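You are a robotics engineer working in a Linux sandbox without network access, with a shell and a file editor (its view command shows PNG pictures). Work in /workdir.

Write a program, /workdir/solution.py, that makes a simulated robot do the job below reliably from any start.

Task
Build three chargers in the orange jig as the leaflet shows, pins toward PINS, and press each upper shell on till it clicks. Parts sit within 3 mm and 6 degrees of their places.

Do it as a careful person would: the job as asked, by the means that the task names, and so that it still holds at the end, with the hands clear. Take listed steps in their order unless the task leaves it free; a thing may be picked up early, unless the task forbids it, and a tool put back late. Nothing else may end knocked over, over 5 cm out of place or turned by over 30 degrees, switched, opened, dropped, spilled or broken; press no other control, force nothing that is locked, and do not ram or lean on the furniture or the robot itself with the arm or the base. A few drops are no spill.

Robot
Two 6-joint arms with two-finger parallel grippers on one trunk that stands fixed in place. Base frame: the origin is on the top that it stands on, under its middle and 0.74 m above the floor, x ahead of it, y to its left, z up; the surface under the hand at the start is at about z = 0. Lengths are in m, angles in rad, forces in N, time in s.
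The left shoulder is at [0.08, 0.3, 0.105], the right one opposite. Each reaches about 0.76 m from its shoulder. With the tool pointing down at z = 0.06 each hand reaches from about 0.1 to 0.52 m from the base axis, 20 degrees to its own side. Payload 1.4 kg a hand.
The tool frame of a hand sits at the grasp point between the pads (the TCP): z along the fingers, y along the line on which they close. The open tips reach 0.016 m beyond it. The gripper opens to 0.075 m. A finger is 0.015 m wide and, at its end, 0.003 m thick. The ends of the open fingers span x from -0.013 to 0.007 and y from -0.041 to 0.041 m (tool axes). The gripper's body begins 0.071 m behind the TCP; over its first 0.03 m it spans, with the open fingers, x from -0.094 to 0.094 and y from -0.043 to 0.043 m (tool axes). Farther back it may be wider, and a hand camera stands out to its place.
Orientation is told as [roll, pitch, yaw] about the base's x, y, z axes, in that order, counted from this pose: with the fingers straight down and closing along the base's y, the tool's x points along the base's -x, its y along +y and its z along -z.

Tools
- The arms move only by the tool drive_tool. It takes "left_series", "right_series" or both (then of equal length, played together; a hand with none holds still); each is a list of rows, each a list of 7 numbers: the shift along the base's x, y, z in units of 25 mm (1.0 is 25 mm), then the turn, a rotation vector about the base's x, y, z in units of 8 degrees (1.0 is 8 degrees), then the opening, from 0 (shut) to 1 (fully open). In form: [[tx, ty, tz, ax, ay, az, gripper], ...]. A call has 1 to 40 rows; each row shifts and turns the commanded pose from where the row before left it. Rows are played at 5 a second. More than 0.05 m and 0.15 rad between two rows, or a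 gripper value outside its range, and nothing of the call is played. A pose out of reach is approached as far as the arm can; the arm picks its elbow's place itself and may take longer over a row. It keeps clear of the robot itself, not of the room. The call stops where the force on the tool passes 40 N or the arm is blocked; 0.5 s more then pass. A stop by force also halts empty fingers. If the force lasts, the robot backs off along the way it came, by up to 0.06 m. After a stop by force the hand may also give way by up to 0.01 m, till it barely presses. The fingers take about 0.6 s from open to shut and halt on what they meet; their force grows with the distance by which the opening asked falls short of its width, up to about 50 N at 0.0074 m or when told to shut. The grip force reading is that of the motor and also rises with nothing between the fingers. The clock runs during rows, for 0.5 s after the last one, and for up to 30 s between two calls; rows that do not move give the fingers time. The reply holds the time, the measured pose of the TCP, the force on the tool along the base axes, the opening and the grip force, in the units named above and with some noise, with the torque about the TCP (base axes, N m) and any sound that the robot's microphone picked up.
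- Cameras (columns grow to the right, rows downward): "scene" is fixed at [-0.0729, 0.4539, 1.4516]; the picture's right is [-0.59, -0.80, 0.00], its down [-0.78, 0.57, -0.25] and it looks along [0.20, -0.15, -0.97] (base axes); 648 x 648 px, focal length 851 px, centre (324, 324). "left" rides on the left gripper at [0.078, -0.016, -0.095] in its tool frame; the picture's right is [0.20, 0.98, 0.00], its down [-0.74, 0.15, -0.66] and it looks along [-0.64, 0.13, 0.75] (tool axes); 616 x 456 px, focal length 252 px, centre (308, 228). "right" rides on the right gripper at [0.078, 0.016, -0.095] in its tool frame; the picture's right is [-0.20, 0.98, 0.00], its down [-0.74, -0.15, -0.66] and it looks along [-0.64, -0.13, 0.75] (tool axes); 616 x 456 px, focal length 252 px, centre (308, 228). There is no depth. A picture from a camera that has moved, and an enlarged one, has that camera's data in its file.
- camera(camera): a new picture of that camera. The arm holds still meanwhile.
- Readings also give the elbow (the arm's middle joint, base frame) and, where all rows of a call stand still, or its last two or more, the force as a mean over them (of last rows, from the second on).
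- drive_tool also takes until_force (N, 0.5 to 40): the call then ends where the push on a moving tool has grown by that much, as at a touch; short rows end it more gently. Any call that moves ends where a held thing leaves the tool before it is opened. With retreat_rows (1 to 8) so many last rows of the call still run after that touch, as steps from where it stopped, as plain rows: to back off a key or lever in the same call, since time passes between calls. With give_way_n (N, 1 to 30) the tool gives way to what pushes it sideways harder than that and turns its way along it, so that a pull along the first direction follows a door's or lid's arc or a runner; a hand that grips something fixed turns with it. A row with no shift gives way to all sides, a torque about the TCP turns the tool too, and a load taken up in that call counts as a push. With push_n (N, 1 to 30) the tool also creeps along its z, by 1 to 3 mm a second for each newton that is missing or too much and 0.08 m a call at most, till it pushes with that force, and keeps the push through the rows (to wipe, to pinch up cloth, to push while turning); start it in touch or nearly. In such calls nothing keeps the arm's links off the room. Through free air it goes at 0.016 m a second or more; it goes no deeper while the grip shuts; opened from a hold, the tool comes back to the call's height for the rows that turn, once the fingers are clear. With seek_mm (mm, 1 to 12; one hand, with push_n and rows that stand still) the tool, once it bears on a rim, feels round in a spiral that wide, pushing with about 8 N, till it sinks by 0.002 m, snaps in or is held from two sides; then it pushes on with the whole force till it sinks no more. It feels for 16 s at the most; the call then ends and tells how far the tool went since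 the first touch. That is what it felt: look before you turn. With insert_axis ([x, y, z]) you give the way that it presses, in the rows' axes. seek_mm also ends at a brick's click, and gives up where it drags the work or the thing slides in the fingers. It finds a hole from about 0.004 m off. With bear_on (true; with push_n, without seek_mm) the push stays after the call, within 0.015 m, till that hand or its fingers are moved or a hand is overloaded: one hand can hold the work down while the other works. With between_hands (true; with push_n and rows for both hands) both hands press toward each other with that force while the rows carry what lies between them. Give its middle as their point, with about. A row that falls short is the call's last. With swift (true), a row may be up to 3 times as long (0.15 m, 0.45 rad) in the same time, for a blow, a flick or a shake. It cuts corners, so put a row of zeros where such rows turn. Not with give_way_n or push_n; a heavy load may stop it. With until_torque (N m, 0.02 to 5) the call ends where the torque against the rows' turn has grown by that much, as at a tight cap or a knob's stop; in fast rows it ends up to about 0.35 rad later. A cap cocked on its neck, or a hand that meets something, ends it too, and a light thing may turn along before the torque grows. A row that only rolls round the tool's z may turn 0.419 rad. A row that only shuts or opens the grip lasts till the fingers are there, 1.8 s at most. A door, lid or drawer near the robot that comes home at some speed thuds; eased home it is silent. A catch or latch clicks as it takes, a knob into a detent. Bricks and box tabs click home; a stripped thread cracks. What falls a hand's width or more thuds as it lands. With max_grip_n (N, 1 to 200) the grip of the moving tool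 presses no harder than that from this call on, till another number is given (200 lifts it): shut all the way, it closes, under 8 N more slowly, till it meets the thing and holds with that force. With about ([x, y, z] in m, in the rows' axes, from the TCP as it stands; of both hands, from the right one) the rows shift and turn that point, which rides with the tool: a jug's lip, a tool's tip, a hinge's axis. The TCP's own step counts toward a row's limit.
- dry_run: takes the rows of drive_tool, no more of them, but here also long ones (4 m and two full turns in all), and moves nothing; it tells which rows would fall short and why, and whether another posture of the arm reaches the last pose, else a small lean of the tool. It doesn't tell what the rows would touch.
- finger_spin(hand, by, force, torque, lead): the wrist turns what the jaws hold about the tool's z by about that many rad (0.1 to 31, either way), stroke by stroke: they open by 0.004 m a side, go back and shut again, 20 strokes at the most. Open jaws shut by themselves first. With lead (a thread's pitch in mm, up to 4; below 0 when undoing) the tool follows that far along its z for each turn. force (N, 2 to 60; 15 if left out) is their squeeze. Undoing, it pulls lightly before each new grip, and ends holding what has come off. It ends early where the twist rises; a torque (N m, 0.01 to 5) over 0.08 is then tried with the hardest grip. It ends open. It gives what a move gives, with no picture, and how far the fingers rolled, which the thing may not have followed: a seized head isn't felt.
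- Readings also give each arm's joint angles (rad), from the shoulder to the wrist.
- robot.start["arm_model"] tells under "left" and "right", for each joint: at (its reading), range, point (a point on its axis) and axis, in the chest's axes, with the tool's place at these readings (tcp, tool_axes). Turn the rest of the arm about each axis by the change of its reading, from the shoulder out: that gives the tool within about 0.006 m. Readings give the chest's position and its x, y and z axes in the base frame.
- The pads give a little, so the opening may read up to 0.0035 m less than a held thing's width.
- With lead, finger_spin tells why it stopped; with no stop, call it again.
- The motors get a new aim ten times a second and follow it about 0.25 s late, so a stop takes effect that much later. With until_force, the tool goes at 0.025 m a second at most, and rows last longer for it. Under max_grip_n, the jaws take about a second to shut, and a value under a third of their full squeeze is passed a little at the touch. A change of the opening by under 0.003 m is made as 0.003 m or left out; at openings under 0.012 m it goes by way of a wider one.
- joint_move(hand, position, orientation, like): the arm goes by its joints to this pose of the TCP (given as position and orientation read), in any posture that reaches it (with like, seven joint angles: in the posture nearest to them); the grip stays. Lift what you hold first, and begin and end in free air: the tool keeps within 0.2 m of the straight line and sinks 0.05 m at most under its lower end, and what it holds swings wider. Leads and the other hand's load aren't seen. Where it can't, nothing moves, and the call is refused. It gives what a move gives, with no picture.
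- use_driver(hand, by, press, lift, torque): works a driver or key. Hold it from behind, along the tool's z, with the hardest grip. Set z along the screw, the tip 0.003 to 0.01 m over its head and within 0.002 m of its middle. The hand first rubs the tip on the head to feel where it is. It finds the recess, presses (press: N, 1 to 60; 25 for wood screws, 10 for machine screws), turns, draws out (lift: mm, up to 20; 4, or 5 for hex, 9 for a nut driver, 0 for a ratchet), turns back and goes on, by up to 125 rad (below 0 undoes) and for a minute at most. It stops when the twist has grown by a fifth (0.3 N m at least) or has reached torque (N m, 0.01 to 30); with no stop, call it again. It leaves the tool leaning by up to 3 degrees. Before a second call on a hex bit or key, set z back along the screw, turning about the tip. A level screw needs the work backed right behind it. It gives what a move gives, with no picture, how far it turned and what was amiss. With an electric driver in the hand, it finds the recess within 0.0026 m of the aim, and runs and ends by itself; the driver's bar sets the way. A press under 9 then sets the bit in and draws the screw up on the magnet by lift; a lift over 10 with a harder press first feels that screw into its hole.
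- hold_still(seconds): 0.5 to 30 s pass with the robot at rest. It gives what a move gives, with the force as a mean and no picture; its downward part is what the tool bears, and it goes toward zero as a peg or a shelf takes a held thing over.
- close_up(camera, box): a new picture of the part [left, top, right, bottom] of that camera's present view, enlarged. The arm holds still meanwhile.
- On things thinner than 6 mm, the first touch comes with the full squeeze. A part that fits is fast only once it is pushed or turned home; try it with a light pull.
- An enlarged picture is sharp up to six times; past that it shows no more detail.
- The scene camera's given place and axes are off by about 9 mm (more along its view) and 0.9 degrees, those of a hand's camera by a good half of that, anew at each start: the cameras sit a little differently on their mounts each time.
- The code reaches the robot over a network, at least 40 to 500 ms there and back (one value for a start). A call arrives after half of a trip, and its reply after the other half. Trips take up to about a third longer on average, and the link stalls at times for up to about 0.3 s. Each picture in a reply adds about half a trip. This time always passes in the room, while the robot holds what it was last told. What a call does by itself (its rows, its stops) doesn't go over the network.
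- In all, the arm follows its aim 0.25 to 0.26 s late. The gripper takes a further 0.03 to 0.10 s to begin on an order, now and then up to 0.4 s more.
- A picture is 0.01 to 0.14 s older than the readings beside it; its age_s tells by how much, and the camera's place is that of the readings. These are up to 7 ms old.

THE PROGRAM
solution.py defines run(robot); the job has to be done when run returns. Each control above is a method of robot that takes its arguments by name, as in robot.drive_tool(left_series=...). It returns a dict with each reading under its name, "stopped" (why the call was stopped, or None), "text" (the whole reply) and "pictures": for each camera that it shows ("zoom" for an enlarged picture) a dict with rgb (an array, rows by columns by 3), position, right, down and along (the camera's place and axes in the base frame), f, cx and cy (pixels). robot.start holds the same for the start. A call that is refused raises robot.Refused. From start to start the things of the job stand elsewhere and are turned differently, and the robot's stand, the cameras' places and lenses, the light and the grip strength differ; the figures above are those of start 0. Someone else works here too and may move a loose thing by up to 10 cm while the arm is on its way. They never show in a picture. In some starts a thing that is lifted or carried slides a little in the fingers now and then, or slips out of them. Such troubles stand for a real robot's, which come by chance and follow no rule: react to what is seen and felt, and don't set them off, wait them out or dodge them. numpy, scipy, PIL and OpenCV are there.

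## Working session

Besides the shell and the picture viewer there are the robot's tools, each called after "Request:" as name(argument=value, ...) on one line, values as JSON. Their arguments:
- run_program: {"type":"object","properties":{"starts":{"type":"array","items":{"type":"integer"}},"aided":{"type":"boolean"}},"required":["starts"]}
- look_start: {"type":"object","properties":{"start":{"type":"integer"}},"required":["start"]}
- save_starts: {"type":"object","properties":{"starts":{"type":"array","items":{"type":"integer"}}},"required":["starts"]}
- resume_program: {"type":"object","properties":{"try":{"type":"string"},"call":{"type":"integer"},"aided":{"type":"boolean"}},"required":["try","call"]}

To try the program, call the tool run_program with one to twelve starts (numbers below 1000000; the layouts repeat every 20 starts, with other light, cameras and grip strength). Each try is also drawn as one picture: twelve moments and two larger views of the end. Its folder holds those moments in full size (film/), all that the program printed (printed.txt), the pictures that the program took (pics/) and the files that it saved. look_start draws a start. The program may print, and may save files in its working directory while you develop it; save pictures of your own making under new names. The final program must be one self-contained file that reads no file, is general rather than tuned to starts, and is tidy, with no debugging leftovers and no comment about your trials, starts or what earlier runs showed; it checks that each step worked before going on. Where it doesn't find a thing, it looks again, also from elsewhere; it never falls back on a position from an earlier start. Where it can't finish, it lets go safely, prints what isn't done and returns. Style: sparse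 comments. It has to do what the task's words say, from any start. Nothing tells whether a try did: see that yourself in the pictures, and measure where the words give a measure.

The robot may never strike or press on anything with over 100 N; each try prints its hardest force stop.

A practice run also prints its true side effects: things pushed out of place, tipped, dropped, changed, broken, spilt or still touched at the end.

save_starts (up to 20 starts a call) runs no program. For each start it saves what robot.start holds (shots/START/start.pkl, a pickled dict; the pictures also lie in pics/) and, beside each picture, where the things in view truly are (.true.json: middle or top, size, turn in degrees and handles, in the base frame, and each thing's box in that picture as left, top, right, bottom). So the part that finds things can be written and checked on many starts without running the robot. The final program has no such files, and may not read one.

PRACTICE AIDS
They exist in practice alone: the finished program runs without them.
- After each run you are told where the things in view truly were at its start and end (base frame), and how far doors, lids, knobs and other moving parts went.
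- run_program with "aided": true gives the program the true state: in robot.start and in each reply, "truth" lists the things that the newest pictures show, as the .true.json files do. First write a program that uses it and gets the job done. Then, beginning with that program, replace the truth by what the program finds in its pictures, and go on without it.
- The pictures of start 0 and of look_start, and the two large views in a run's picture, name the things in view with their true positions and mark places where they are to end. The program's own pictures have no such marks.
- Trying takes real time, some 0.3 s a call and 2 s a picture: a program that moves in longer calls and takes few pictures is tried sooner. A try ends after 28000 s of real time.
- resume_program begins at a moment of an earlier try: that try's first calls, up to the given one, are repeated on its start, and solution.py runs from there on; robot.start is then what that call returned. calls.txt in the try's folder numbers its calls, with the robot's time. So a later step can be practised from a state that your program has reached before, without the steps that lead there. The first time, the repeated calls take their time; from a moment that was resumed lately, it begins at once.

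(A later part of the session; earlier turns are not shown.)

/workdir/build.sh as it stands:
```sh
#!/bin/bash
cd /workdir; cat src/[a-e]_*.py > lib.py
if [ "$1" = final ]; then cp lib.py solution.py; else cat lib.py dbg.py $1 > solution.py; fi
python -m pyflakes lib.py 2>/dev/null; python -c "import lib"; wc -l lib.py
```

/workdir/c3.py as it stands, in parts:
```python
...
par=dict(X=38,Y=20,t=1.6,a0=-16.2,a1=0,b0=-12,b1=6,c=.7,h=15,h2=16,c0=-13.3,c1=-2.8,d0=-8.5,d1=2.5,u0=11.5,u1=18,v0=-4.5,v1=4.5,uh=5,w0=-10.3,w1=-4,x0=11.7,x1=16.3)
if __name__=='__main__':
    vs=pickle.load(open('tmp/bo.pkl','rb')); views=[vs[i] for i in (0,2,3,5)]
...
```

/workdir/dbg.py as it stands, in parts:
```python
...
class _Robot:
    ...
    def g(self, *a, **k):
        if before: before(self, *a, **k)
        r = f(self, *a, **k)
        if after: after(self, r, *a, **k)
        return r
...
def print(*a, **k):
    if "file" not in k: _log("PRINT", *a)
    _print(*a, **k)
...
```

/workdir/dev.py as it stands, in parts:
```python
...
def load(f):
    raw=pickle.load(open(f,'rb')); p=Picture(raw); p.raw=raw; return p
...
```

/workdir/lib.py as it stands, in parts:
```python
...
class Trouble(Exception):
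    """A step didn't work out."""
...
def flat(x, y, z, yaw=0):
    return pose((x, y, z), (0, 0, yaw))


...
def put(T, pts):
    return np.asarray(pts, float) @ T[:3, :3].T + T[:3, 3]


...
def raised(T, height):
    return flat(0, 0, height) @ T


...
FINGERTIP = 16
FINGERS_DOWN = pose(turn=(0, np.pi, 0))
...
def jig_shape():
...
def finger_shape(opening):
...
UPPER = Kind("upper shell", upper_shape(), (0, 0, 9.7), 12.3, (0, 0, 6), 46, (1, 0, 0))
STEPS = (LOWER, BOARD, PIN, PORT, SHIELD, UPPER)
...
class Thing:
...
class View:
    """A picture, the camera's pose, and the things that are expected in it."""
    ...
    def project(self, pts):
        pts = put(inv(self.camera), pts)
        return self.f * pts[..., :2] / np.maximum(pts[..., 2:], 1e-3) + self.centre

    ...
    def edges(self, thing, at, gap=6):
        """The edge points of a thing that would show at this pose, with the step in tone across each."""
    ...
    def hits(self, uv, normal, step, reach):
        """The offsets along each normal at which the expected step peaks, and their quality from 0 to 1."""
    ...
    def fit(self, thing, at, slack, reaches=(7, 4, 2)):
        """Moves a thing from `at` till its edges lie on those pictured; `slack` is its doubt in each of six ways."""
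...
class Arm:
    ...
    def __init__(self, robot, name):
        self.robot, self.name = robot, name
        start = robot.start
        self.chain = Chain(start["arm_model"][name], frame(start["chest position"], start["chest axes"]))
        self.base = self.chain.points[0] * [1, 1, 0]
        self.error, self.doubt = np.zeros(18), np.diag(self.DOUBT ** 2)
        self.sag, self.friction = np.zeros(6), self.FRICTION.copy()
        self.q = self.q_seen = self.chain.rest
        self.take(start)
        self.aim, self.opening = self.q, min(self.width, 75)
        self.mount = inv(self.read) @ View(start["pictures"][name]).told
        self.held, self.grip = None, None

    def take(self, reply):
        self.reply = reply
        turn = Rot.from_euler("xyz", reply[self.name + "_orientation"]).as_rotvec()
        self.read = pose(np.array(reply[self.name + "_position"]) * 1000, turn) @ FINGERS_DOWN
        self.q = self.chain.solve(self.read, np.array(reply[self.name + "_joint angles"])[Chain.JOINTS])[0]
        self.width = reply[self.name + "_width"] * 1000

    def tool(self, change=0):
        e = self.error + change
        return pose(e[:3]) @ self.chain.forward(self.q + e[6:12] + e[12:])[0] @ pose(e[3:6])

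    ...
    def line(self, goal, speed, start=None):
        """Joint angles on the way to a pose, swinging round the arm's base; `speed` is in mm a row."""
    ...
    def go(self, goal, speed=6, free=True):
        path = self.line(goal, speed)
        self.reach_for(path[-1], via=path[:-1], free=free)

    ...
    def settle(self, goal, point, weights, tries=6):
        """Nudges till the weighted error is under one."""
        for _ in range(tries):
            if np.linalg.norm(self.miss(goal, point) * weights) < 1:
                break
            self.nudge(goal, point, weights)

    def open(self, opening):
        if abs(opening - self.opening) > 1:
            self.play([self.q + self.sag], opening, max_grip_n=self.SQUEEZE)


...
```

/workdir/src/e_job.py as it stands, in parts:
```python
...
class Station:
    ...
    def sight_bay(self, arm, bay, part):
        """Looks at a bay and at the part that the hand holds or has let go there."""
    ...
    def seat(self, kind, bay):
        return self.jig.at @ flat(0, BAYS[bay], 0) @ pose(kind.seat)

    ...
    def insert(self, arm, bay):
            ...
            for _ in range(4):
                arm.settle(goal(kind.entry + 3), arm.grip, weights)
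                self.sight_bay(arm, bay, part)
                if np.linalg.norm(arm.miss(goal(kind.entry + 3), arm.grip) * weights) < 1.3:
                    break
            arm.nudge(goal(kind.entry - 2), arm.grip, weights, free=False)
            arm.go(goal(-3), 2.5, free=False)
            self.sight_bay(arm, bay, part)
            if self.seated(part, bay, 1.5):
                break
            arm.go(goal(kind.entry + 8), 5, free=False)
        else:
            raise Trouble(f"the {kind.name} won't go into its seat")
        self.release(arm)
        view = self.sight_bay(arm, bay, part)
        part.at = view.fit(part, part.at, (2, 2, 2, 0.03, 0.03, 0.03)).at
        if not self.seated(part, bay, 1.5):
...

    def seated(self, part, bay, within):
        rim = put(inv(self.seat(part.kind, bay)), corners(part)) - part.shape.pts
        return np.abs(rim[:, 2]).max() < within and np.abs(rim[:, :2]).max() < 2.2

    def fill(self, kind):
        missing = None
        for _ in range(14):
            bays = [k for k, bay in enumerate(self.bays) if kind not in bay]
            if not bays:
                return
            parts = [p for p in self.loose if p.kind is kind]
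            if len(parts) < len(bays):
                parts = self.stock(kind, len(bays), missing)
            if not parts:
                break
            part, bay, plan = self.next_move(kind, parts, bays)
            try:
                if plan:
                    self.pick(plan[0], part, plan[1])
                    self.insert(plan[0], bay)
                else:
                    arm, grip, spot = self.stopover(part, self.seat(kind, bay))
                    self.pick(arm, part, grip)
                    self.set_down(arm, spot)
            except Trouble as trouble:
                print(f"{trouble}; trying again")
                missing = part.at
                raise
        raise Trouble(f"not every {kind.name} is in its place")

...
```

```bash
cd /workdir && cat runs/010_start28/log.txt | cut -c1-220
```

```text
   1      4    l move15 111111 at [176.9 442.1 135.6] miss 1.6 0.1 -0.6 -5 -8 5 | dq [-3.  3. -1. -4. -9.  3.] sag [-1.  1. -0. -1. -3.  1.] F [3.1, 1.0, 1.8] w 75.0
   2      7    r move15 111111 at [ 177.3 -442.1  136.4] miss 1.3 0.1 -1.4 6 1 -5 | dq [ 1.  7.  1. -3. -3.  6.] sag [ 0.  2.  0. -1. -1.  2.] F [0.8, 1.0, -0.3] w 75.0
   3     11    l move15 111111 at [399.9 298.6 133.8] miss 0.2 1.5 1.2 5 -0 0 | dq [-2.  2. -7.  6.  5. -2.] sag [-1.  1. -2.  1. -1.  0.] F [-5.2, 0.7, -2.2] w 75.0
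   3     11    l open 75 -> 75.0 0.1
   4     12     best #4 fingers 0.90/133 at [401.36 302.72 135.58] d -1.5 4.1 -1.8 9 -2 -2
   5     15    l open 30 -> 30.1 0.1
   6     17     best #6 fingers 0.87/178 at [400.25 299.11 133.5 ] d -0.3 0.0 0.3 -1 -2 -0
   7     19    l open 75 -> 75.0 0.2
   8     20     best #8 fingers 0.90/133 at [399.75 299.11 134.19] d 0.2 0.0 -0.3 2 1 1
   8     20 mount 78.6 -20.1 -92.9 -607 -481 1311
   9     23    l move15 111111 at [177.8 442.1 134.7] miss 0.7 0.1 0.3 -4 -2 2 | dq [-1.  4. -4.  2. -4.  1.] sag [-2.  3. -4.  1. -2.  1.] F [2.4, 1.0, 0.3] w 75.0
  10     27    r move15 111111 at [ 399.7 -298.7  134. ] miss 0.4 -1.2 1.0 -3 2 5 | dq [ -1.   4. -10.   8.   3.  -6.] sag [ 0.  3. -3.  2.  0.  0.] F [-4.8, 0.5, -2.0] w 75.0
  10     27    r open 75 -> 75.0 0.1
  11     29     best #11 fingers 0.95/137 at [ 399.17 -302.62  140.52] d 0.5 -3.9 -6.5 -7 -1 4
  12     32    r open 30 -> 30.3 0.0
  13     33     best #13 fingers 0.87/186 at [ 399.98 -298.96  133.56] d -0.1 0.1 -0.1 1 -1 1
  14     35    r open 75 -> 74.8 0.1
  15     36     best #15 fingers 0.96/135 at [ 399.77 -299.31  133.55] d 0.1 -0.1 -0.0 -2 1 -1
  15     36 mount 77.1 20.4 -88.6 -511 -638 1683
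  16     40    r move15 111111 at [ 177.3 -442.1  135.3] miss 1.3 0.1 -0.3 7 -1 -5 | dq [-0.  7. -4.  2. -5.  5.] sag [ 0.  6. -4.  2. -1.  1.] F [2.3, -0.8, 1.3] w 74.8
  16     40 FIND_JIG
  18     47    l move19 111111 at [290.7 141.8 133.9] miss 0.7 1.4 1.1 1 -7 -3 | dq [-2. -5.  1. -1.  5. -5.] sag [-2.  1. -3.  1. -1. -1.] F [-2.4, 2.8, -2.0] w 75.0
  19     49     best #19 jig 0.96/218 at [297.22 146.31  11.49] d -10.3 14.7 -0.5 -30 17 49
  19     49     best #19 jig 0.81/211 at [302.92 146.81  11.5 ] d -4.6 15.0 -0.5 -25 -48 -3092
  20     54    l move20 111111 at [177.6 442.9 135. ] miss 0.9 -0.7 0.0 -1 -1 2 | dq [ 3. -0.  0. -0. -2.  5.] sag [-1.  1. -3.  1. -1.  1.] F [2.7, 2.0, 1.6] w 75.0
  21     61    r move33 111111 at [238.5  12.9 133.8] miss 0.8 -0.6 1.2 -0 -4 3 | dq [-0. -2. -2.  2.  4. -3.] sag [-0.  5. -5.  3. -0.  0.] F [-2.3, -4.3, -2.7] w 74.8
  22     63     best #22 jig 0.97/114 at [309.18 159.96  19.12] d 2.2 27.9 7.1 14 -57 -43
  22     63 STOCK lower shell 3 
  23     70    r move33 111111 at [ 178.7 -441.8  136.4] miss -0.2 -0.3 -1.4 1 -4 -4 | dq [-5. -2.  7. -7. -4. -1.] sag [-2.  5. -3.  1. -1.  0.] F [1.5, -1.5, 2.0] w 74.8
  24     72    l move2 111111 at [211.9 404.7 135.3] miss 0.2 0.8 -0.3 2 6 6 | dq [ 1.  5. -3.  0.  6.  7.] sag [-1.  3. -4.  1.  0.  3.] F [1.5, 2.5, 1.1] w 75.0
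  25     73     best #25 lower shell 0.68/117 at [247.   492.3    8.34] d -2.6 -3.4 4.3 42 6 -107
  25     74     best #25 lower shell 0.82/109 at [239.46 417.44   5.92] d -2.0 -1.5 1.9 17 12 -103
  25     75     best #25 lower shell 0.97/117 at [231.79 341.91   5.02] d -1.5 -0.0 1.0 2 18 -103
  25     75     best #25 lower shell 0.82/109 at [239.46 417.44   5.93] d -9.1 -0.9 1.9 17 12 -103
  25     76     best #25 lower shell 0.82/109 at [239.46 417.44   5.93] d 5.8 -2.9 1.9 17 12 -103
  25     77     best #25 lower shell 0.35/102 at [218.81 350.68   0.12] d -1.8 -12.3 -3.9 4 -0 3039
  26     81    l move5 111111 at [331.8 412.4 134.1] miss 0.2 -0.2 0.9 3 1 -2 | dq [ 3. -0. -3.  3.  3.  1.] sag [-0.  3. -5.  2.  1.  3.] F [-3.9, -1.2, -2.5] w 75.0
  27     83     best #27 lower shell 0.81/80 at [246.83 409.41   6.57] d -6.1 -0.9 2.6 3 -1 -103
  27     84     best #27 lower shell 0.99/170 at [247.99 485.68   7.86] d 0.9 -3.2 3.9 24 8 -103
  27     85     best #27 lower shell 0.35/175 at [234.29 500.8    2.99] d -2.6 -3.5 -1.0 -7 -5 -97
  27     85 PICK left lower shell[247.99 485.68   4.  ] 
  28     88    l open 62 -> 63.3 0.1
  29     91    l move15 111111 at [248.1 485.5  51.5] miss -0.1 0.2 0.5 2 -6 -8 | dq [-1. -6.  4. -3. -3. -9.] sag [-0.  1. -4.  1.  1.  0.] F [0.1, -0.6, 1.9] w 63.3
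  30     93     best #30 lower shell 0.96/271 at [249.71 492.43   7.41] d 1.0 6.9 3.4 12 22 8
  31     95    l move2 111111 at [251.1 487.9  51.7] miss -0.7 0.4 0.6 -1 4 4 | dq [-2.  2. -4.  6.  2.  2.] sag [-1.  1. -5.  2.  1.  1.] F [-3.6, -2.3, -0.7] w 63.3
  32     96     best #32 lower shell 0.96/270 at [250.98 487.76   4.78] d 0.7 -0.5 0.5 -4 1 -6
  33     98    l move7 111111 at [252.  488.7  22.6] miss 0.2 -0.7 0.9 -3 -0 -0 | dq [ 1. -0. -3.  6. -3.  0.] sag [-1.  1. -6.  4.  0.  1.] F [0.6, 0.0, 1.6] w 63.3
  34    100    l move0 100011 at [252.3 487.7  22.9] miss 0.3 0.4 0.2 5 2 2 | dq [ 2. -0. -0. -2.  5.  4.] sag [-0.  1. -6.  4.  2.  2.] F [-1.5, -1.5, -0.6] w 63.3
  35    102    l open 0 -> 45.4 16.9
  35    102 INSERT left 0
  36    112    l move29 111111 at [306.4 210.5  58.6] miss -0.8 -0.6 1.6 -0 1 1 | dq [ 2. -3. -3.  7. -1.  3.] sag [ 0.  0. -7.  6.  2.  3.] F [1.5, 0.5, 1.4] w 45.4
  37    114     fit #37 jig 0.84/258 at [313.66 129.07  10.5 ] d 5.6 -3.1 -1.5 -6 2 3
  37    114     fit #37 lower shell 0.91/166 at [300.22 214.57  42.33] d -0.0 -0.2 -0.3 -4 5 1
  37    114   bay 0 lower shell off -4.9 4.8 30.3 7 1 -3 grip -0.3 0.1 0.3 -4 5 1
  38    116    l move4 111111 at [306.1 210.9  49.4] miss -0.7 -0.8 0.2 -2 -3 -2 | dq [ 3. -5.  4. -3. -1.  1.] sag [ 1. -1. -6.  6.  1.  3.] F [-0.1, 0.7, 1.1] w 45.4
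  39    118    l move0 100000 at [305.8 210.6  49.5] miss 0.1 -0.7 -0.1 1 -1 -1 | dq [ 3.  0. -0. -1.  1.  2.] sag [ 2. -1. -6.  6.  1.  3.] F [-0.5, 0.6, 0.4] w 45.4
  40    119     fit #40 jig 0.77/252 at [307.94 131.5   11.86] d -0.1 -0.5 -0.1 -8 5 -0
  40    119     fit #40 lower shell 0.89/282 at [305.59 210.82  30.98] d 0.1 0.1 -0.1 -1 -3 -1
  40    119   bay 0 lower shell off 0.3 0.9 19.0 5 -2 -1 grip -0.2 0.0 0.2 -4 7 0
  41    121    l move0 100001 at [305.7 210.5  49.9] miss -0.2 -0.7 -0.1 0 0 -0 | dq [ 3.  0.  0. -0.  0.  2.] sag [ 3. -1. -6.  6.  1.  4.] F [-0.5, 0.5, -0.3] w 45.4
  42    122    l move0 100000 at [305.5 209.2  49.9] miss 0.1 0.6 0.0 -1 -0 4 | dq [-3. -1.  1. -0. -1.  1.] sag [ 2. -1. -6.  6.  1.  4.] F [-1.4, 0.7, -0.9] w 45.4
  43    124    l move0 100001 at [305.8 210.2  49.8] miss -0.2 -0.4 0.1 0 -1 -2 | dq [ 2. -1.  1. -0.  0. -0.] sag [ 2. -1. -6.  6.  1.  4.] F [-0.2, -0.1, 0.7] w 45.4
  44    125     fit #44 jig 0.76/246 at [308.76 132.84  11.84] d 0.8 0.8 -0.2 -3 3 5
  44    125     fit #44 lower shell 0.88/296 at [305.2  209.31  31.08] d -0.0 -0.0 0.0 -1 1 0
  44    125   bay 0 lower shell off -0.1 -0.6 19.1 5 -1 -3 grip -0.2 0.0 0.2 -5 7 0
  45    127    l move0 110100 at [305.4 210.   43.9] miss 0.2 -0.2 0.8 -1 -3 2 | dq [-0. -3. -1.  1. -0.  2.] sag [ 2. -1. -6.  6.  1.  4.] F [-2.4, -0.8, 0.6] w 45.4
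  46    130    l move8 111111 at [306.1 209.7  31.6] miss -0.6 0.3 -3.8 3 -2 0 | dq [  1.   2.  13. -16.   3.   2.] sag [ 2. -1. -6.  6.  1.  4.] F [-0.2, -0.5, 6.2] w 45.4
  47    132     fit #47 jig 0.79/306 at [308.23 131.93  11.46] d 0.2 -0.1 -0.5 -4 1 -1
  47    132     fit #47 lower shell 0.87/263 at [305.53 209.65  12.95] d -0.0 0.1 -0.1 -0 1 0
  47    132   bay 0 lower shell off 0.3 -0.3 1.0 -3 3 2 grip -0.2 -0.1 0.1 -5 6 0
  47    132   SEATED True 0.3 -0.3 1.0 -3 3 2
  47    132 RELEASE left
  48    134    l open 53 -> 53.4 0.1
  49    136    l move6 111111 at [305.  209.3  56.4] miss 0.5 0.1 -0.1 1 -2 -2 | dq [ 0.  1. -1. -1.  2. -2.] sag [ 2. -1. -6.  6.  1.  4.] F [-2.5, 0.8, -2.5] w 53.4
  50    137     fit #50 jig 0.81/317 at [307.43 131.71  12.07] d -0.6 -0.3 0.1 -2 4 2
  50    137   bay 0 lower shell off 0.3 -0.3 1.0 -3 3 2
  50    137     fit #50 lower shell 0.92/295 at [305.47 209.53  13.24] d -0.1 -0.1 0.3 -18 3 0
  50    137   SEATED False 0.2 -0.4 1.2 -21 7 2
  50    137 PRINT the lower shell isn't seated; trying again
  50    137 PRINT Not done: the lower shell isn't seated
```

```bash
cd /workdir && sed -n '/INSERT/,$p' runs/010_start27/log.txt | cut -c1-220 | head -70
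```

```text
  31     88 INSERT left 1
  32     96    l move27 111111 at [311.5  59.2  62. ] miss 0.0 0.8 -0.6 6 0 3 | dq [-0.  2. -0.  2.  4.  2.] sag [-3.  0. -3. -1.  3. -1.] F [-1.0, 1.5, 0.6] w 45.4
  33     98     fit #33 jig 0.89/323 at [312.38  58.37  12.75] d 0.4 -1.6 0.8 -5 2 1
  33     98     fit #33 lower shell 0.81/183 at [310.29  61.    41.36] d -0.3 -0.3 0.2 -15 1 -1
  33     98   bay 1 lower shell off -1.7 0.9 29.4 -13 3 -4 grip 0.2 -0.0 -0.4 -15 -13 -1
  34    100    l move3 111111 at [312.6  59.8  51.1] miss -0.8 0.2 -0.9 3 3 2 | dq [ 1.  2.  2.  1. -0.  3.] sag [-2.  1. -2. -1.  3. -0.] F [0.4, 0.0, 1.5] w 45.4
  35    102    l move0 010000 at [312.3  60.5  50.3] miss 0.1 -0.6 -0.5 1 0 -0 | dq [ 1.  3. -2. -0.  0.  1.] sag [-2.  2. -2. -1.  3. -0.] F [-1.7, 2.1, -0.6] w 45.4
  36    103     fit #36 jig 0.72/375 at [312.12  60.12  11.93] d 0.1 0.1 -0.1 -2 2 1
  36    103     fit #36 lower shell 0.79/328 at [312.37  60.24  30.91] d 0.0 0.1 -0.1 1 -1 -1
  36    103   bay 1 lower shell off 0.4 0.3 18.9 2 -3 -4 grip 0.2 -0.1 -0.6 -14 -12 -2
  37    104    l move0 010001 at [311.5  60.2  46.3] miss 0.0 -0.1 -0.3 -1 0 2 | dq [-0. -0.  1. -2. -1.  1.] sag [-2.  2. -2. -1.  3. -0.] F [-2.3, 2.3, 0.8] w 45.4
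  38    108    l move9 111111 at [313.   60.2  32.9] miss -1.3 -0.2 -4.3 4 0 -3 | dq [  4.   5.  11. -13.   3.   2.] sag [-2.  2. -2. -1.  3. -0.] F [1.3, -1.8, 4.8] w 45.4
  39    110     fit #39 jig 0.73/432 at [313.13  60.28  11.85] d 1.1 0.3 -0.1 -4 0 4
  39    110     fit #39 lower shell 0.74/306 at [312.07  59.61  13.98] d -0.1 -0.1 0.4 -17 3 1
  39    110   bay 1 lower shell off 0.1 -0.4 2.0 -19 3 -0 grip 0.2 -0.3 -0.1 -30 -15 -1
  39    110   SEATED False 0.1 -0.4 2.0 -19 3 -0
  40    112    l move5 111111 at [312.4  59.8  53.5] miss -0.6 -0.1 1.4 -2 -3 3 | dq [ 1. -6.  3.  0.  1.  4.] sag [-2.  2. -2. -1.  3. -0.] F [1.1, 0.8, -2.6] w 45.4
  41    113     fit #41 jig 0.81/347 at [311.09  59.64  12.76] d -0.9 -0.4 0.8 0 0 -2
  41    113     fit #41 lower shell 0.76/355 at [313.85  60.56  33.27] d 0.0 0.1 -0.4 15 3 0
  41    113   bay 1 lower shell off 1.8 0.6 21.3 14 6 1 grip 0.3 -0.1 -0.5 -16 -18 -1
  42    115    l move1 111111 at [312.1  60.6  48. ] miss -0.4 -0.7 2.3 -7 -1 -2 | dq [ 0. -6. -1.  1. -4. -1.] sag [-2. -0. -2. -0.  1. -1.] F [3.8, -2.4, 1.1] w 45.4
  43    117    l move0 010011 at [312.8  60.8  49.4] miss -1.0 -0.9 0.7 -4 4 -1 | dq [ 1. -1. -1.  2. -6.  0.] sag [-2. -0. -2. -0. -0. -1.] F [2.5, -3.1, -1.5] w 45.4
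  44    118    l move0 000010 at [312.6  59.8  49.4] miss -0.7 -0.0 0.2 -3 3 -0 | dq [-1. -2.  2.  0. -5. -1.] sag [-2. -0. -2. -0. -2. -1.] F [1.6, -0.7, -0.2] w 45.4
  45    120    l move0 000110 at [312.1  60.2  49.5] miss -0.4 -0.3 0.1 -0 1 -1 | dq [ 1.  0. -1.  1. -1. -0.] sag [-2. -0. -2. -0. -2. -1.] F [1.1, -0.6, 0.3] w 45.4
  46    121     fit #46 jig 0.72/372 at [312.1   59.67  12.09] d 0.1 -0.3 0.1 -2 0 1
  46    121     fit #46 lower shell 0.77/334 at [312.23  60.47  30.04] d -0.0 -0.0 -0.0 2 0 -1
  46    121   bay 1 lower shell off 0.2 0.5 18.0 3 1 -1 grip 0.3 -0.1 -0.6 -14 -18 -2
  47    123    l move0 010110 at [312.   59.9  46.2] miss -0.1 -0.1 -0.8 1 3 1 | dq [-0.  3. -1.  0. -2.  1.] sag [-2. -0. -2. -0. -2. -1.] F [0.6, 0.6, 0.6] w 45.4
  48    126    l move9 111111 at [311.4  59.2  32.5] miss 0.3 0.7 -4.0 4 -0 1 | dq [ -1.   5.   8. -11.   3.   1.] sag [-2. -0. -2. -0. -2. -1.] F [0.8, -1.1, 3.5] w 45.4
  49    127     fit #49 jig 0.78/413 at [311.97  59.25  11.62] d -0.0 -0.8 -0.4 -1 1 0
  49    127     fit #49 lower shell 0.73/315 at [311.69  59.61  13.91] d -0.1 -0.1 0.4 -14 4 0
  49    127   bay 1 lower shell off -0.3 -0.4 1.9 -18 3 -1 grip 0.3 -0.2 -0.1 -27 -22 -2
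  49    127   SEATED False -0.3 -0.4 1.9 -18 3 -1
  50    130    l move5 111111 at [312.   59.   54.1] miss -0.4 0.8 0.8 2 -2 2 | dq [ 0. -4.  2.  2.  3.  2.] sag [-2. -0. -2. -0. -2. -1.] F [0.6, 0.1, -2.0] w 45.4
  51    132     fit #51 jig 0.74/356 at [311.95  60.22  12.76] d -0.1 0.2 0.8 0 -0 -1
  51    132     fit #51 lower shell 0.74/356 at [312.36  58.71  33.79] d 0.0 0.1 -0.4 15 3 0
  51    132   bay 1 lower shell off 0.4 -1.3 21.8 11 6 -0 grip 0.4 -0.1 -0.6 -13 -25 -2
  52    133    l move1 111111 at [312.1  59.7  49.1] miss -0.5 0.3 1.3 -1 -7 -2 | dq [ 2. -9.  7. -4.  4.  0.] sag [-2. -3. -0. -1. -1. -0.] F [2.5, -3.0, 0.2] w 45.4
  53    135    l move0 000001 at [311.4  59.8  48.6] miss 0.7 0.0 0.5 -2 -0 1 | dq [-2.  0. -2.  1. -1. -1.] sag [-2. -3. -0. -1. -1. -1.] F [-1.5, 1.6, -0.3] w 45.4
  54    136    l move0 010000 at [311.4  59.8  49.5] miss 0.2 -0.2 0.7 -1 -4 0 | dq [ 1. -3.  1. -1.  1.  1.] sag [-2. -4. -0. -1. -1. -1.] F [2.1, -1.9, -1.1] w 45.4
  55    138     fit #55 jig 0.73/358 at [312.89  60.46  12.  ] d 0.9 0.5 0.0 -2 1 4
  55    138     fit #55 lower shell 0.78/337 at [310.75  59.3   30.08] d -0.0 -0.0 -0.0 2 -0 -0
  55    138   bay 1 lower shell off -1.2 -0.7 18.1 4 7 -7 grip 0.4 -0.0 -0.6 -11 -25 -2
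  56    139    l move0 100001 at [310.7  60.5  49.8] miss 0.9 -0.4 -0.1 -3 -3 -0 | dq [-1. -0.  0. -4. -0. -1.] sag [-2. -4. -0. -1. -1. -1.] F [-0.8, -0.1, -1.1] w 45.4
  57    141    l move0 000101 at [311.   60.   50.1] miss 0.7 -0.2 -0.5 -1 -1 2 | dq [-1.  1. -0. -2.  0.  1.] sag [-2. -4. -0. -2. -1. -1.] F [0.9, -0.4, 0.6] w 45.4
  58    142    l move0 000011 at [311.7  59.6  49.5] miss -0.3 0.5 0.5 1 -0 1 | dq [-0. -3.  2.  1.  1.  1.] sag [-2. -4. -0. -2. -1. -0.] F [-1.7, 1.1, -0.6] w 45.4
  59    143     fit #59 jig 0.73/367 at [312.19  60.29  11.62] d 0.2 0.3 -0.4 0 1 0
  59    143     fit #59 lower shell 0.77/345 at [311.92  59.55  30.33] d 0.0 0.0 -0.0 1 -0 0
  59    143   bay 1 lower shell off -0.1 -0.5 18.3 6 4 3 grip 0.4 -0.0 -0.6 -10 -24 -2
  60    144    l move0 010101 at [311.8  58.6  46.5] miss -0.1 1.0 -0.9 3 5 -1 | dq [-2.  4. -1.  3. -1. -3.] sag [-2. -4. -0. -2. -1. -0.] F [-0.8, 0.0, 0.3] w 45.4
  61    148    l move9 111111 at [312.   59.4  32.7] miss -0.4 0.5 -4.2 5 0 0 | dq [  1.   5.  10. -11.   3.   1.] sag [-2. -4. -0. -2. -1. -0.] F [2.5, -1.8, 5.8] w 45.4
  62    150     fit #62 jig 0.75/422 at [312.6   60.05  11.84] d 0.6 0.1 -0.2 -3 -1 3
  62    150     fit #62 lower shell 0.75/311 at [312.03  59.46  13.57] d -0.0 -0.1 0.3 -10 2 -1
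  62    150   bay 1 lower shell off 0.0 -0.5 1.6 -14 3 -2 grip 0.4 -0.2 -0.3 -20 -27 -2
  62    150   SEATED False 0.0 -0.5 1.6 -14 3 -2
  63    153    l move5 111111 at [311.3  58.9  55.3] miss 0.3 0.9 -0.2 5 -0 0 | dq [-1.  1. -1.  3.  4. -1.] sag [-2. -4. -0. -2. -1. -0.] F [0.0, -0.7, -1.8] w 45.4
  64    154     fit #64 jig 0.72/359 at [311.16  59.37  12.82] d -0.8 -0.7 0.8 1 -0 -3
  64    154     fit #64 lower shell 0.75/356 at [312.91  59.73  34.86] d 0.0 0.0 -0.3 6 2 1
  64    154   bay 1 lower shell off 0.9 -0.2 22.9 0 3 6 grip 0.4 -0.1 -0.6 -14 -29 -2
  65    156    l move1 111111 at [312.1  59.8  50.3] miss -0.6 0.1 0.1 -1 1 -4 | dq [ 1. -1.  1.  0. -1. -3.] sag [-2. -4. -0. -2. -1. -1.] F [2.7, -2.8, -0.1] w 45.4
  66    157     fit #66 jig 0.72/369 at [312.04  59.72  11.8 ] d 0.0 -0.3 -0.2 -0 -1 -1
  66    157     fit #66 lower shell 0.78/332 at [312.47  60.1   31.07] d -0.0 -0.0 0.0 3 1 -1
  66    157   bay 1 lower shell off 0.5 0.1 19.1 4 0 4 grip 0.4 -0.0 -0.5 -11 -30 -2
  67    158    l move0 010111 at [312.6  58.7  47.3] miss -0.9 1.1 -1.9 9 11 -1 | dq [-1.  9. -4.  9. -0. -2.] sag [-2. -4. -0. -2. -1. -1.] F [-0.6, 1.9, 0.6] w 45.4
  68    162    l move9 111111 at [312.4  60.3  32.2] miss -0.9 -0.3 -3.7 8 1 -1 | dq [ 5.  8.  4. -5.  6.  3.] sag [-2. -4. -0. -2. -1. -1.] F [-2.6, 1.8, 3.2] w 45.4
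  69    163     fit #69 jig 0.78/425 at [312.75  60.42  11.53] d 0.7 0.4 -0.5 -0 1 2
  69    163     fit #69 lower shell 0.75/308 at [312.06  59.45  13.47] d -0.1 -0.1 0.2 -10 6 0
  69    163   bay 1 lower shell off 0.1 -0.5 1.5 -18 4 -1 grip 0.5 -0.2 -0.3 -20 -36 -2
  69    163   SEATED False 0.1 -0.5 1.5 -18 4 -1
  70    166    l move5 111111 at [311.1  59.2  55.4] miss 0.4 0.7 -0.3 4 -4 4 | dq [-0. -1.  2. -1.  5.  4.] sag [-2. -4. -0. -2. -1. -1.] F [1.0, 0.3, -1.4] w 45.4
```

```bash
cd /workdir && ls runs/010_start27 runs/010_start27/pics | head -30 && cat > ov.py <<'EOF'
"""python ov.py run n [n...] : overlay of the fits of picture n -> tmp/ov.png"""
import sys, pickle, glob, json
from lib import *
from PIL import Image
np.set_printoptions(precision=2, suppress=True, linewidth=200)
KINDS = {k.name: k for k in STEPS}
JIG = jig_shape()
class Run:
    def __init__(s, d):
        s.d = d if d.startswith("runs") else "runs/" + d
        s.rec = pickle.load(open(s.d + "/rec.pkl", "rb"))
    def raw(s, n):
        name, kw, rep = s.rec["calls"][n - 1]
        (key, p), = rep["pictures"].items()
        f = glob.glob(f"{s.d}/pics/{n:03d}_*.png")[0]
        return dict(p, rgb=np.array(Image.open(f).convert("RGB")))
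    def thing(s, name, at, width):
        if name == "jig": return Thing(JIG, at)
        if name == "fingers": return Thing(finger_shape(width), at)
        return Thing(KINDS[name].shape, at, KINDS[name])
    def fits(s, n): return [f for f in s.rec["fits"] if f["n"] == n]
    def setup(s, f):
        t = s.thing(f["name"], f["was"], f["width"])
        v = View(s.raw(f["n"]), f["camera"], [s.thing(a, b, f["width"]) for a, b in f["things"]] + [t])
        return v, t
def draw(img, v, t, at, k):
    pts, normal, step, edge = v.edges(t, at)
    if not len(pts): return
    uv = v.project(put(at, pts)); off, q = v.hits(uv, normal, step, 3)
    for p, n, o, qq in zip(uv, normal, off, q):
        good = ((qq > 0) & (np.abs(o) < 1.2)).any()
        c = (0, 255, 0) if good else (255, 0, 255) if qq[0] > 0 else (255, 0, 0)
        a = (p + 0.5) * k - 0.5; tng = np.array([-n[1], n[0]]) * 2
        cv2.line(img, tuple(np.rint((a - tng) * 16).astype(int)), tuple(np.rint((a + tng) * 16).astype(int)), c, 1, cv2.LINE_AA, 4)
if __name__ == "__main__":
    r = Run(sys.argv[1]); outs = []
    ns = [a for a in sys.argv[2:] if not a.startswith("-")]
    k = 2 if len(ns) == 1 else 1.25 if len(ns) <= 4 else 0.8
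    for n in map(int, ns):
        img = cv2.resize(r.raw(n)["rgb"], None, fx=k, fy=k, interpolation=cv2.INTER_CUBIC)
        if "-r" not in sys.argv:
            for f in r.fits(n):
                v, t = r.setup(f); draw(img, v, t, f["at"], k)
        cv2.putText(img, str(n), (5, 18), 0, 0.6, (255, 255, 0), 2); outs.append(img)
    cols = 1 if len(outs) == 1 else 2 if len(outs) <= 4 else 3
    h, w = max(o.shape[0] for o in outs), max(o.shape[1] for o in outs)
    M = np.zeros((h * -(-len(outs) // cols), w * cols, 3), np.uint8)
    for i, o in enumerate(outs): M[i // cols * h:i // cols * h + o.shape[0], i % cols * w:i % cols * w + o.shape[1]] = o
    Image.fromarray(M).save("tmp/ov.png")
EOF
python ov.py 010_start27 49
```

```text
runs/010_start27:
calls.txt
film
film.png
log.txt
pics
printed.txt
rec.pkl
solution.py

runs/010_start27/pics:
000_left.json
000_left.png
000_right.json
000_right.png
000_scene.json
000_scene.png
005_zoom.json
005_zoom.png
008_zoom.json
008_zoom.png
010_zoom.json
010_zoom.png
014_zoom.json
014_zoom.png
017_zoom.json
017_zoom.png
019_zoom.json
019_zoom.png
022_scene.jsonTraceback (most recent call last):
  File "/workdir/ov.py", line 40, in <module>
    img = cv2.resize(r.raw(n)["rgb"], None, fx=k, fy=k, interpolation=cv2.INTER_CUBIC)
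                     ~~~~~^^^
  File "/workdir/ov.py", line 15, in raw
    f = glob.glob(f"{s.d}/pics/{n:03d}_*.png")[0]
        ~~~~~~~~~~~~~~~~~~~~~~~~~~~~~~~~~~~~~~^^^
IndexError: list index out of range
```

View /workdir/tmp/ov.png

```text
The path /workdir/tmp/ov.png does not exist. Please provide a valid path.
```

```bash
cd /workdir && head -30 runs/010_start27/calls.txt; ls runs/010_start27/pics | grep png | tr '\n' ' '; head -24 runs/010_start27/log.txt | cut -c1-120
```

```text
1 4.0 s drive_tool
2 8.1 s drive_tool
3 12.1 s drive_tool
4 12.2 s close_up
5 16.3 s drive_tool
6 16.4 s close_up
7 17.7 s drive_tool
8 17.8 s close_up
9 22.0 s drive_tool
10 26.0 s drive_tool
11 26.1 s close_up
12 29.9 s drive_tool
13 30.1 s close_up
14 31.4 s drive_tool
15 31.5 s close_up
16 35.6 s drive_tool
17 35.8 s camera
18 42.3 s drive_tool
19 42.5 s camera
20 49.0 s drive_tool
21 56.3 s drive_tool
22 56.4 s camera
23 64.1 s drive_tool
24 66.5 s drive_tool
25 66.6 s camera
26 71.0 s drive_tool
27 73.2 s drive_tool
28 73.3 s close_up
29 76.2 s drive_tool
30 77.2 s drive_tool
000_left.png 000_right.png 000_scene.png 005_zoom.png 008_zoom.png 010_zoom.png 014_zoom.png 017_zoom.png 019_zoom.png 022_scene.png 025_left.png 030_right.png 034_left.png 038_zoom.png 045_zoom.png 048_zoom.png 052_zoom.png 054_zoom.png 060_zoom.png 063_zoom.png 066_zoom.png 071_zoom.png 075_zoom.png 079_zoom.png 081_zoom.png 083_zoom.png 087_zoom.png    1      4    l move15 111111 at [177.7 442.  135.4] miss 0.9 0.0 -0.4 -1 -2 1 | dq [ 1.  2. -0. -2. -2.  2.] sag [ 0. 
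   2      7    r move15 111111 at [ 177.1 -441.9  135.1] miss 1.4 -0.3 -0.1 6 -2 -3 | dq [-0.  7. -5.  1. -5.  3.] sag [
   3     11    l move15 111111 at [400.6 298.7 133.8] miss -0.5 1.2 1.2 7 0 -2 | dq [ 0. -2. -3.  4.  7. -2.] sag [ 0.  
   3     11    l open 75 -> 75.0 0.0
   4     13     best #4 fingers 0.98/154 at [397.54 295.89 137.34] d 3.1 -2.8 -3.5 13 5 -3
   5     16    l open 30 -> 30.1 0.1
   6     17     best #6 fingers 0.87/149 at [401.23 299.23 133.66] d -0.3 0.0 0.2 0 -2 -0
   7     18    l open 75 -> 74.9 0.1
   8     20     best #8 fingers 0.98/153 at [400.43 299.42 133.97] d 0.3 0.0 -0.2 2 2 2
   8     20 mount 76.1 -13.6 -90.7 -614 -483 1311
   9     23    l move15 111111 at [178.2 441.  135.9] miss 0.4 1.0 -0.9 -4 -5 -3 | dq [-5.  4.  1. -4. -6. -8.] sag [-1.
  10     27    r move15 111111 at [ 399.4 -298.9  135.1] miss 0.7 -1.2 -0.1 -7 -2 5 | dq [ 0.  1. -1. -2.  7. -5.] sag [
  10     27    r open 75 -> 75.0 0.0
  11     28     best #11 fingers 0.93/150 at [ 394.46 -298.25  136.87] d 4.9 0.6 -1.8 -3 -3 -5
  12     31    r open 30 -> 30.1 0.1
  13     33     best #13 fingers 0.90/152 at [ 400.17 -300.16  135.41] d -0.5 -0.2 0.7 0 -3 -3
  14     34    r open 75 -> 75.0 0.0
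  15     35     best #15 fingers 0.95/149 at [ 398.72 -299.61  136.81] d 0.5 0.1 -0.7 -2 1 0
  15     35 mount 72.1 17.2 -93.9 -503 -635 1698
  16     38    r move15 111111 at [ 177.5 -442.9  134.7] miss 1.0 0.7 0.3 6 -1 -3 | dq [ 1.  4. -4.  4. -5.  4.] sag [ 0
  16     38 FIND_JIG
  18     46    l move25 111111 at [296.5  73.4 134.8] miss 1.0 0.4 0.2 1 -4 7 | dq [-2.  0. -1. -1.  3.  5.] sag [-2.  1
  19     48     best #19 jig 0.95/221 at [301.11  48.18  12.15] d -10.5 -12.2 0.1 -11 5 36
  19     48     best #19 jig 0.77/212 at [306.81  48.17  12.19] d -4.8 -12.0 0.2 -6 -19 -3106
```

```bash
cd /workdir && python - <<'EOF'
s=open('ov.py').read()
s=s.replace('''        f = glob.glob(f"{s.d}/pics/{n:03d}_*.png")[0]
''','''        k = sum(1 for c in s.rec["calls"][:n - 1] if c[2]["pictures"])
        f = sorted((g for g in glob.glob(f"{s.d}/pics/*.png") if "/000_" not in g), key=lambda g: int(g.split("/")[-1].split("_")[0]))[k]
''')
open('ov.py','w').write(s)
EOF
python ov.py 010_start27 49
```

```text
(no output)
```

View /workdir/tmp/ov.png

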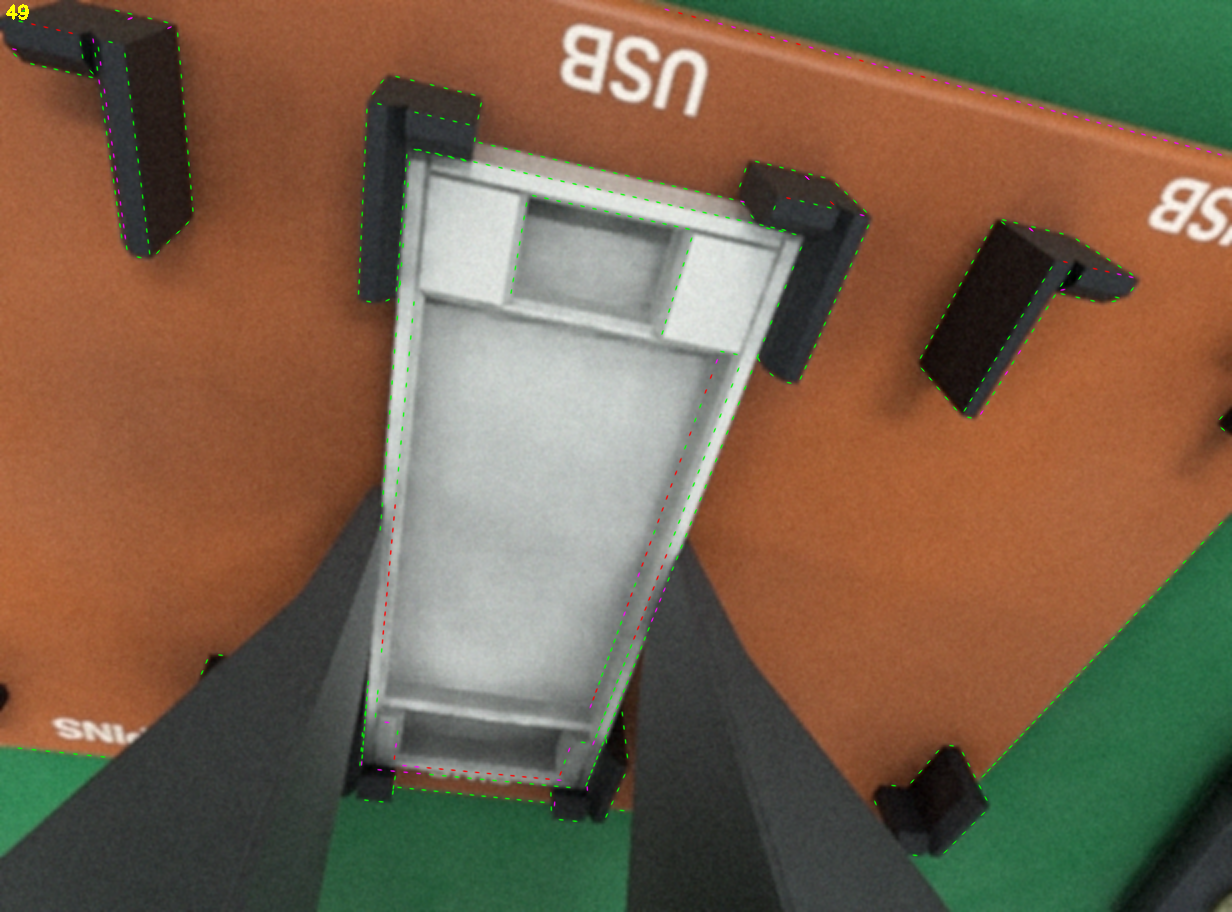

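```bash
cd /workdir && python - <<'EOF'
s=open('src/e_job.py').read()
s=s.replace("self.seated(part, bay, 1.5)","self.seated(part, bay, 3 if kind is not UPPER else 7)")
s=s.replace('''    def seated(self''','''    def press(self, arm, bay):
        part = self.bays[bay][UPPER]
        arm.open(0)
        top = self.seat(UPPER, bay) @ flat(0, 0, 17 + FINGERTIP) @ FINGERS_DOWN
        arm.go(raised(top, 5), 4)
        arm.settle(raised(top, 5), flat(0, 0, FINGERTIP), (0.5, 0.5, 0.3, 20, 20, 5))
        for force in (10, 20, 30):
            arm.take(self.robot.drive_tool(**{arm.name + "_series": [[0] * 7] * 8}, push_n=force))
            print(force, arm.tool()[:3, 3] - top[:3, 3], arm.reply[arm.name + "_force"])
            if "click" in arm.reply["text"]:
                break
        arm.take(self.robot.drive_tool(**{arm.name + "_series": [[0, 0, 0.5, 0, 0, 0, 0]] * 6}))
        arm.aim = arm.q + arm.sag
        view = self.sight_bay(arm, bay, part)
        part.at = view.fit(part, part.at, (2, 2, 2, 0.03, 0.03, 0.03)).at
        self.seated(part, bay, 1)
        raise Trouble("stop")

    def seated(self''')
s=s.replace('''                    self.insert(plan[0], bay)
''','''                    self.insert(plan[0], bay)
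                    if kind is UPPER:
                        self.press(plan[0], bay)
''')
open('src/e_job.py','w').write(s)
EOF
./build.sh
```

```text
1049 lib.py
```

Request:
run_program(starts=[27,28,45,46])

```text
start 27: the program ran to its end; ended at 200 s after 109 calls; force stops 0; side effects: case board is still touched; picture: runs/011_start27/film.png
truly, at the start (base frame, m): lower shell middle [0.26, 0.256, 0.009], turned -72.0 degrees; charger board middle [0.372, 0.292, 0.013], turned -72.0 degrees; pin block middle [0.39, -0.158, 0.014], turned -100.0 degrees; port block middle [0.439, 0.314, 0.014], turned -72.0 degrees; heat shield middle [0.455, -0.169, 0.013], turned -100.0 degrees; lower shell middle [0.237, 0.328, 0.009], turned -72.0 degrees; charger board middle [0.349, 0.365, 0.013], turned -72.0 degrees; pin block middle [0.377, -0.233, 0.014], turned -100.0 degrees; port block middle [0.416, 0.386, 0.014], turned -72.0 degrees; heat shield middle [0.442, -0.244, 0.013], turned -100.0 degrees; lower shell middle [0.213, 0.4, 0.009], turned -72.0 degrees; charger board middle [0.325, 0.437, 0.013], turned -72.0 degrees; pin block middle [0.365, -0.308, 0.014], turned -100.0 degrees; port block middle [0.392, 0.459, 0.014], turned -72.0 degrees; heat shield middle [0.429, -0.319, 0.013], turned -100.0 degrees; upper shell middle [0.287, -0.141, 0.013], turned -100.0 degrees
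truly, at the end (base frame, m): lower shell middle [0.305, -0.028, 0.017], turned -90.0 degrees; charger board middle [0.372, 0.292, 0.013], turned -72.0 degrees; pin block middle [0.39, -0.158, 0.014], turned -100.0 degrees; port block middle [0.439, 0.314, 0.014], turned -72.0 degrees; heat shield middle [0.455, -0.169, 0.013], turned -100.0 degrees; lower shell middle [0.305, 0.05, 0.017], turned -90.0 degrees; charger board middle [0.349, 0.365, 0.013], turned -72.0 degrees; pin block middle [0.377, -0.233, 0.014], turned -100.0 degrees; port block middle [0.416, 0.386, 0.014], turned -72.0 degrees; heat shield middle [0.442, -0.244, 0.013], turned -100.0 degrees; lower shell middle [0.305, 0.128, 0.017], turned -90.0 degrees; charger board middle [0.325, 0.44, 0.013], turned -72.0 degrees; pin block middle [0.365, -0.308, 0.014], turned -100.0 degrees; port block middle [0.392, 0.459, 0.014], turned -72.0 degrees; heat shield middle [0.429, -0.319, 0.013], turned -100.0 degrees; upper shell middle [0.287, -0.141, 0.013], turned -100.0 degrees
the fingers missed the board; trying again
Not done: the fingers missed the board
real 251 s, cpu 12 s

start 28: the program ran to its end; ended at 192 s after 85 calls; force stops 0; side effects: none; picture: runs/011_start28/film.png
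truly, at the start (base frame, m): lower shell middle [0.222, 0.354, 0.009], turned -98.0 degrees; charger board middle [0.338, 0.338, 0.013], turned -98.0 degrees; pin block middle [0.29, -0.038, 0.014], turned -87.0 degrees; port block middle [0.408, 0.329, 0.014], turned -98.0 degrees; heat shield middle [0.355, -0.034, 0.013], turned -87.0 degrees; lower shell middle [0.232, 0.43, 0.009], turned -98.0 degrees; charger board middle [0.349, 0.414, 0.013], turned -98.0 degrees; pin block middle [0.294, -0.114, 0.014], turned -87.0 degrees; port block middle [0.419, 0.404, 0.014], turned -98.0 degrees; heat shield middle [0.36, -0.11, 0.013], turned -87.0 degrees; lower shell middle [0.242, 0.505, 0.009], turned -98.0 degrees; charger board middle [0.359, 0.489, 0.013], turned -98.0 degrees; pin block middle [0.299, -0.19, 0.014], turned -87.0 degrees; port block middle [0.429, 0.48, 0.014], turned -98.0 degrees; heat shield middle [0.364, -0.186, 0.013], turned -87.0 degrees; upper shell middle [0.186, -0.044, 0.013], turned -87.0 degrees
truly, at the end (base frame, m): lower shell middle [0.305, 0.072, 0.017], turned -90.0 degrees; charger board middle [0.338, 0.338, 0.013], turned -98.0 degrees; pin block middle [0.29, -0.038, 0.014], turned -87.0 degrees; port block middle [0.408, 0.329, 0.014], turned -98.0 degrees; heat shield middle [0.355, -0.034, 0.013], turned -87.0 degrees; lower shell middle [0.305, 0.15, 0.017], turned -90.0 degrees; charger board middle [0.288, 0.438, 0.013], turned -100.0 degrees; pin block middle [0.294, -0.114, 0.014], turned -87.0 degrees; port block middle [0.419, 0.404, 0.014], turned -98.0 degrees; heat shield middle [0.36, -0.11, 0.013], turned -87.0 degrees; lower shell middle [0.305, 0.228, 0.017], turned -90.0 degrees; charger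 board middle [0.359, 0.489, 0.013], turned -98.0 degrees; pin block middle [0.299, -0.19, 0.014], turned -87.0 degrees; port block middle [0.429, 0.48, 0.014], turned -98.0 degrees; heat shield middle [0.364, -0.186, 0.013], turned -87.0 degrees; upper shell middle [0.186, -0.044, 0.013], turned -87.0 degrees
the board isn't where it was; trying again
Not done: the board isn't where it was
real 235 s, cpu 17 s

start 45: the program ran to its end; ended at 232 s after 111 calls; force stops 0; side effects: case board is still touched; case board does not stay where it was left; picture: runs/011_start45/film.png
truly, at the start (base frame, m): lower shell middle [0.248, 0.189, 0.009], turned -96.0 degrees; charger board middle [0.365, 0.177, 0.013], turned -96.0 degrees; pin block middle [0.312, -0.296, 0.014], turned -86.0 degrees; port block middle [0.436, 0.17, 0.014], turned -96.0 degrees; heat shield middle [0.377, -0.291, 0.013], turned -86.0 degrees; lower shell middle [0.255, 0.264, 0.009], turned -96.0 degrees; charger board middle [0.373, 0.253, 0.013], turned -96.0 degrees; pin block middle [0.318, -0.372, 0.014], turned -86.0 degrees; port block middle [0.443, 0.246, 0.014], turned -96.0 degrees; heat shield middle [0.383, -0.367, 0.013], turned -86.0 degrees; lower shell middle [0.263, 0.34, 0.009], turned -96.0 degrees; charger board middle [0.38, 0.328, 0.013], turned -96.0 degrees; pin block middle [0.324, -0.448, 0.014], turned -86.0 degrees; port block middle [0.451, 0.321, 0.014], turned -96.0 degrees; heat shield middle [0.389, -0.443, 0.013], turned -86.0 degrees; upper shell middle [0.208, -0.304, 0.013], turned -86.0 degrees
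truly, at the end (base frame, m): lower shell middle [0.305, -0.128, 0.017], turned -90.0 degrees; charger board middle [0.365, 0.177, 0.013], turned -96.0 degrees; pin block middle [0.312, -0.296, 0.014], turned -86.0 degrees; port block middle [0.436, 0.17, 0.014], turned -96.0 degrees; heat shield middle [0.377, -0.291, 0.013], turned -86.0 degrees; lower shell middle [0.305, -0.05, 0.017], turned -90.0 degrees; charger board middle [0.373, 0.253, 0.013], turned -96.0 degrees; pin block middle [0.318, -0.372, 0.014], turned -86.0 degrees; port block middle [0.443, 0.246, 0.014], turned -96.0 degrees; heat shield middle [0.383, -0.367, 0.013], turned -86.0 degrees; lower shell middle [0.305, 0.028, 0.017], turned -90.0 degrees; charger board middle [0.381, 0.332, 0.013], turned -96.0 degrees; pin block middle [0.324, -0.448, 0.014], turned -86.0 degrees; port block middle [0.451, 0.321, 0.014], turned -96.0 degrees; heat shield middle [0.389, -0.443, 0.013], turned -86.0 degrees; upper shell middle [0.208, -0.304, 0.013], turned -86.0 degrees
the fingers missed the board; trying again
Not done: the fingers missed the board
real 279 s, cpu 11 s

start 46: the program ran to its end; ended at 166 s after 87 calls; force stops 0; side effects: none; picture: runs/011_start46/film.png
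truly, at the start (base frame, m): lower shell middle [0.231, 0.453, 0.009], turned -95.0 degrees; charger board middle [0.349, 0.443, 0.013], turned -95.0 degrees; pin block middle [0.308, 0.055, 0.014], turned -105.0 degrees; port block middle [0.419, 0.437, 0.014], turned -95.0 degrees; heat shield middle [0.371, 0.038, 0.013], turned -105.0 degrees; lower shell middle [0.238, 0.529, 0.009], turned -95.0 degrees; charger board middle [0.355, 0.519, 0.013], turned -95.0 degrees; pin block middle [0.288, -0.018, 0.014], turned -105.0 degrees; port block middle [0.426, 0.513, 0.014], turned -95.0 degrees; heat shield middle [0.351, -0.035, 0.013], turned -105.0 degrees; lower shell middle [0.244, 0.604, 0.009], turned -95.0 degrees; charger board middle [0.362, 0.595, 0.013], turned -95.0 degrees; pin block middle [0.268, -0.091, 0.014], turned -105.0 degrees; port block middle [0.432, 0.589, 0.014], turned -95.0 degrees; heat shield middle [0.331, -0.108, 0.013], turned -105.0 degrees; upper shell middle [0.207, 0.083, 0.013], turned -105.0 degrees
truly, at the end (base frame, m): lower shell middle [0.305, 0.25, 0.017], turned -90.0 degrees; charger board middle [0.349, 0.443, 0.013], turned -95.0 degrees; pin block middle [0.308, 0.055, 0.014], turned -105.0 degrees; port block middle [0.419, 0.437, 0.014], turned -95.0 degrees; heat shield middle [0.371, 0.038, 0.013], turned -105.0 degrees; lower shell middle [0.305, 0.328, 0.017], turned -90.0 degrees; charger board middle [0.355, 0.519, 0.013], turned -95.0 degrees; pin block middle [0.288, -0.018, 0.014], turned -105.0 degrees; heat shield middle [0.351, -0.035, 0.013], turned -105.0 degrees; lower shell middle [0.244, 0.604, 0.009], turned -95.0 degrees; charger board middle [0.362, 0.595, 0.013], turned -95.0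 degrees; pin block middle [0.268, -0.091, 0.014], turned -105.0 degrees; port block middle [0.432, 0.589, 0.014], turned -95.0 degrees; heat shield middle [0.331, -0.108, 0.013], turned -105.0 degrees; upper shell middle [0.207, 0.083, 0.013], turned -105.0 degrees; upper shell middle [0.187, 0.009, 0.013], turned -105.0 degrees
the lower shell isn't where it was; trying again
Not done: the lower shell isn't where it was
real 199 s, cpu 9 s
```

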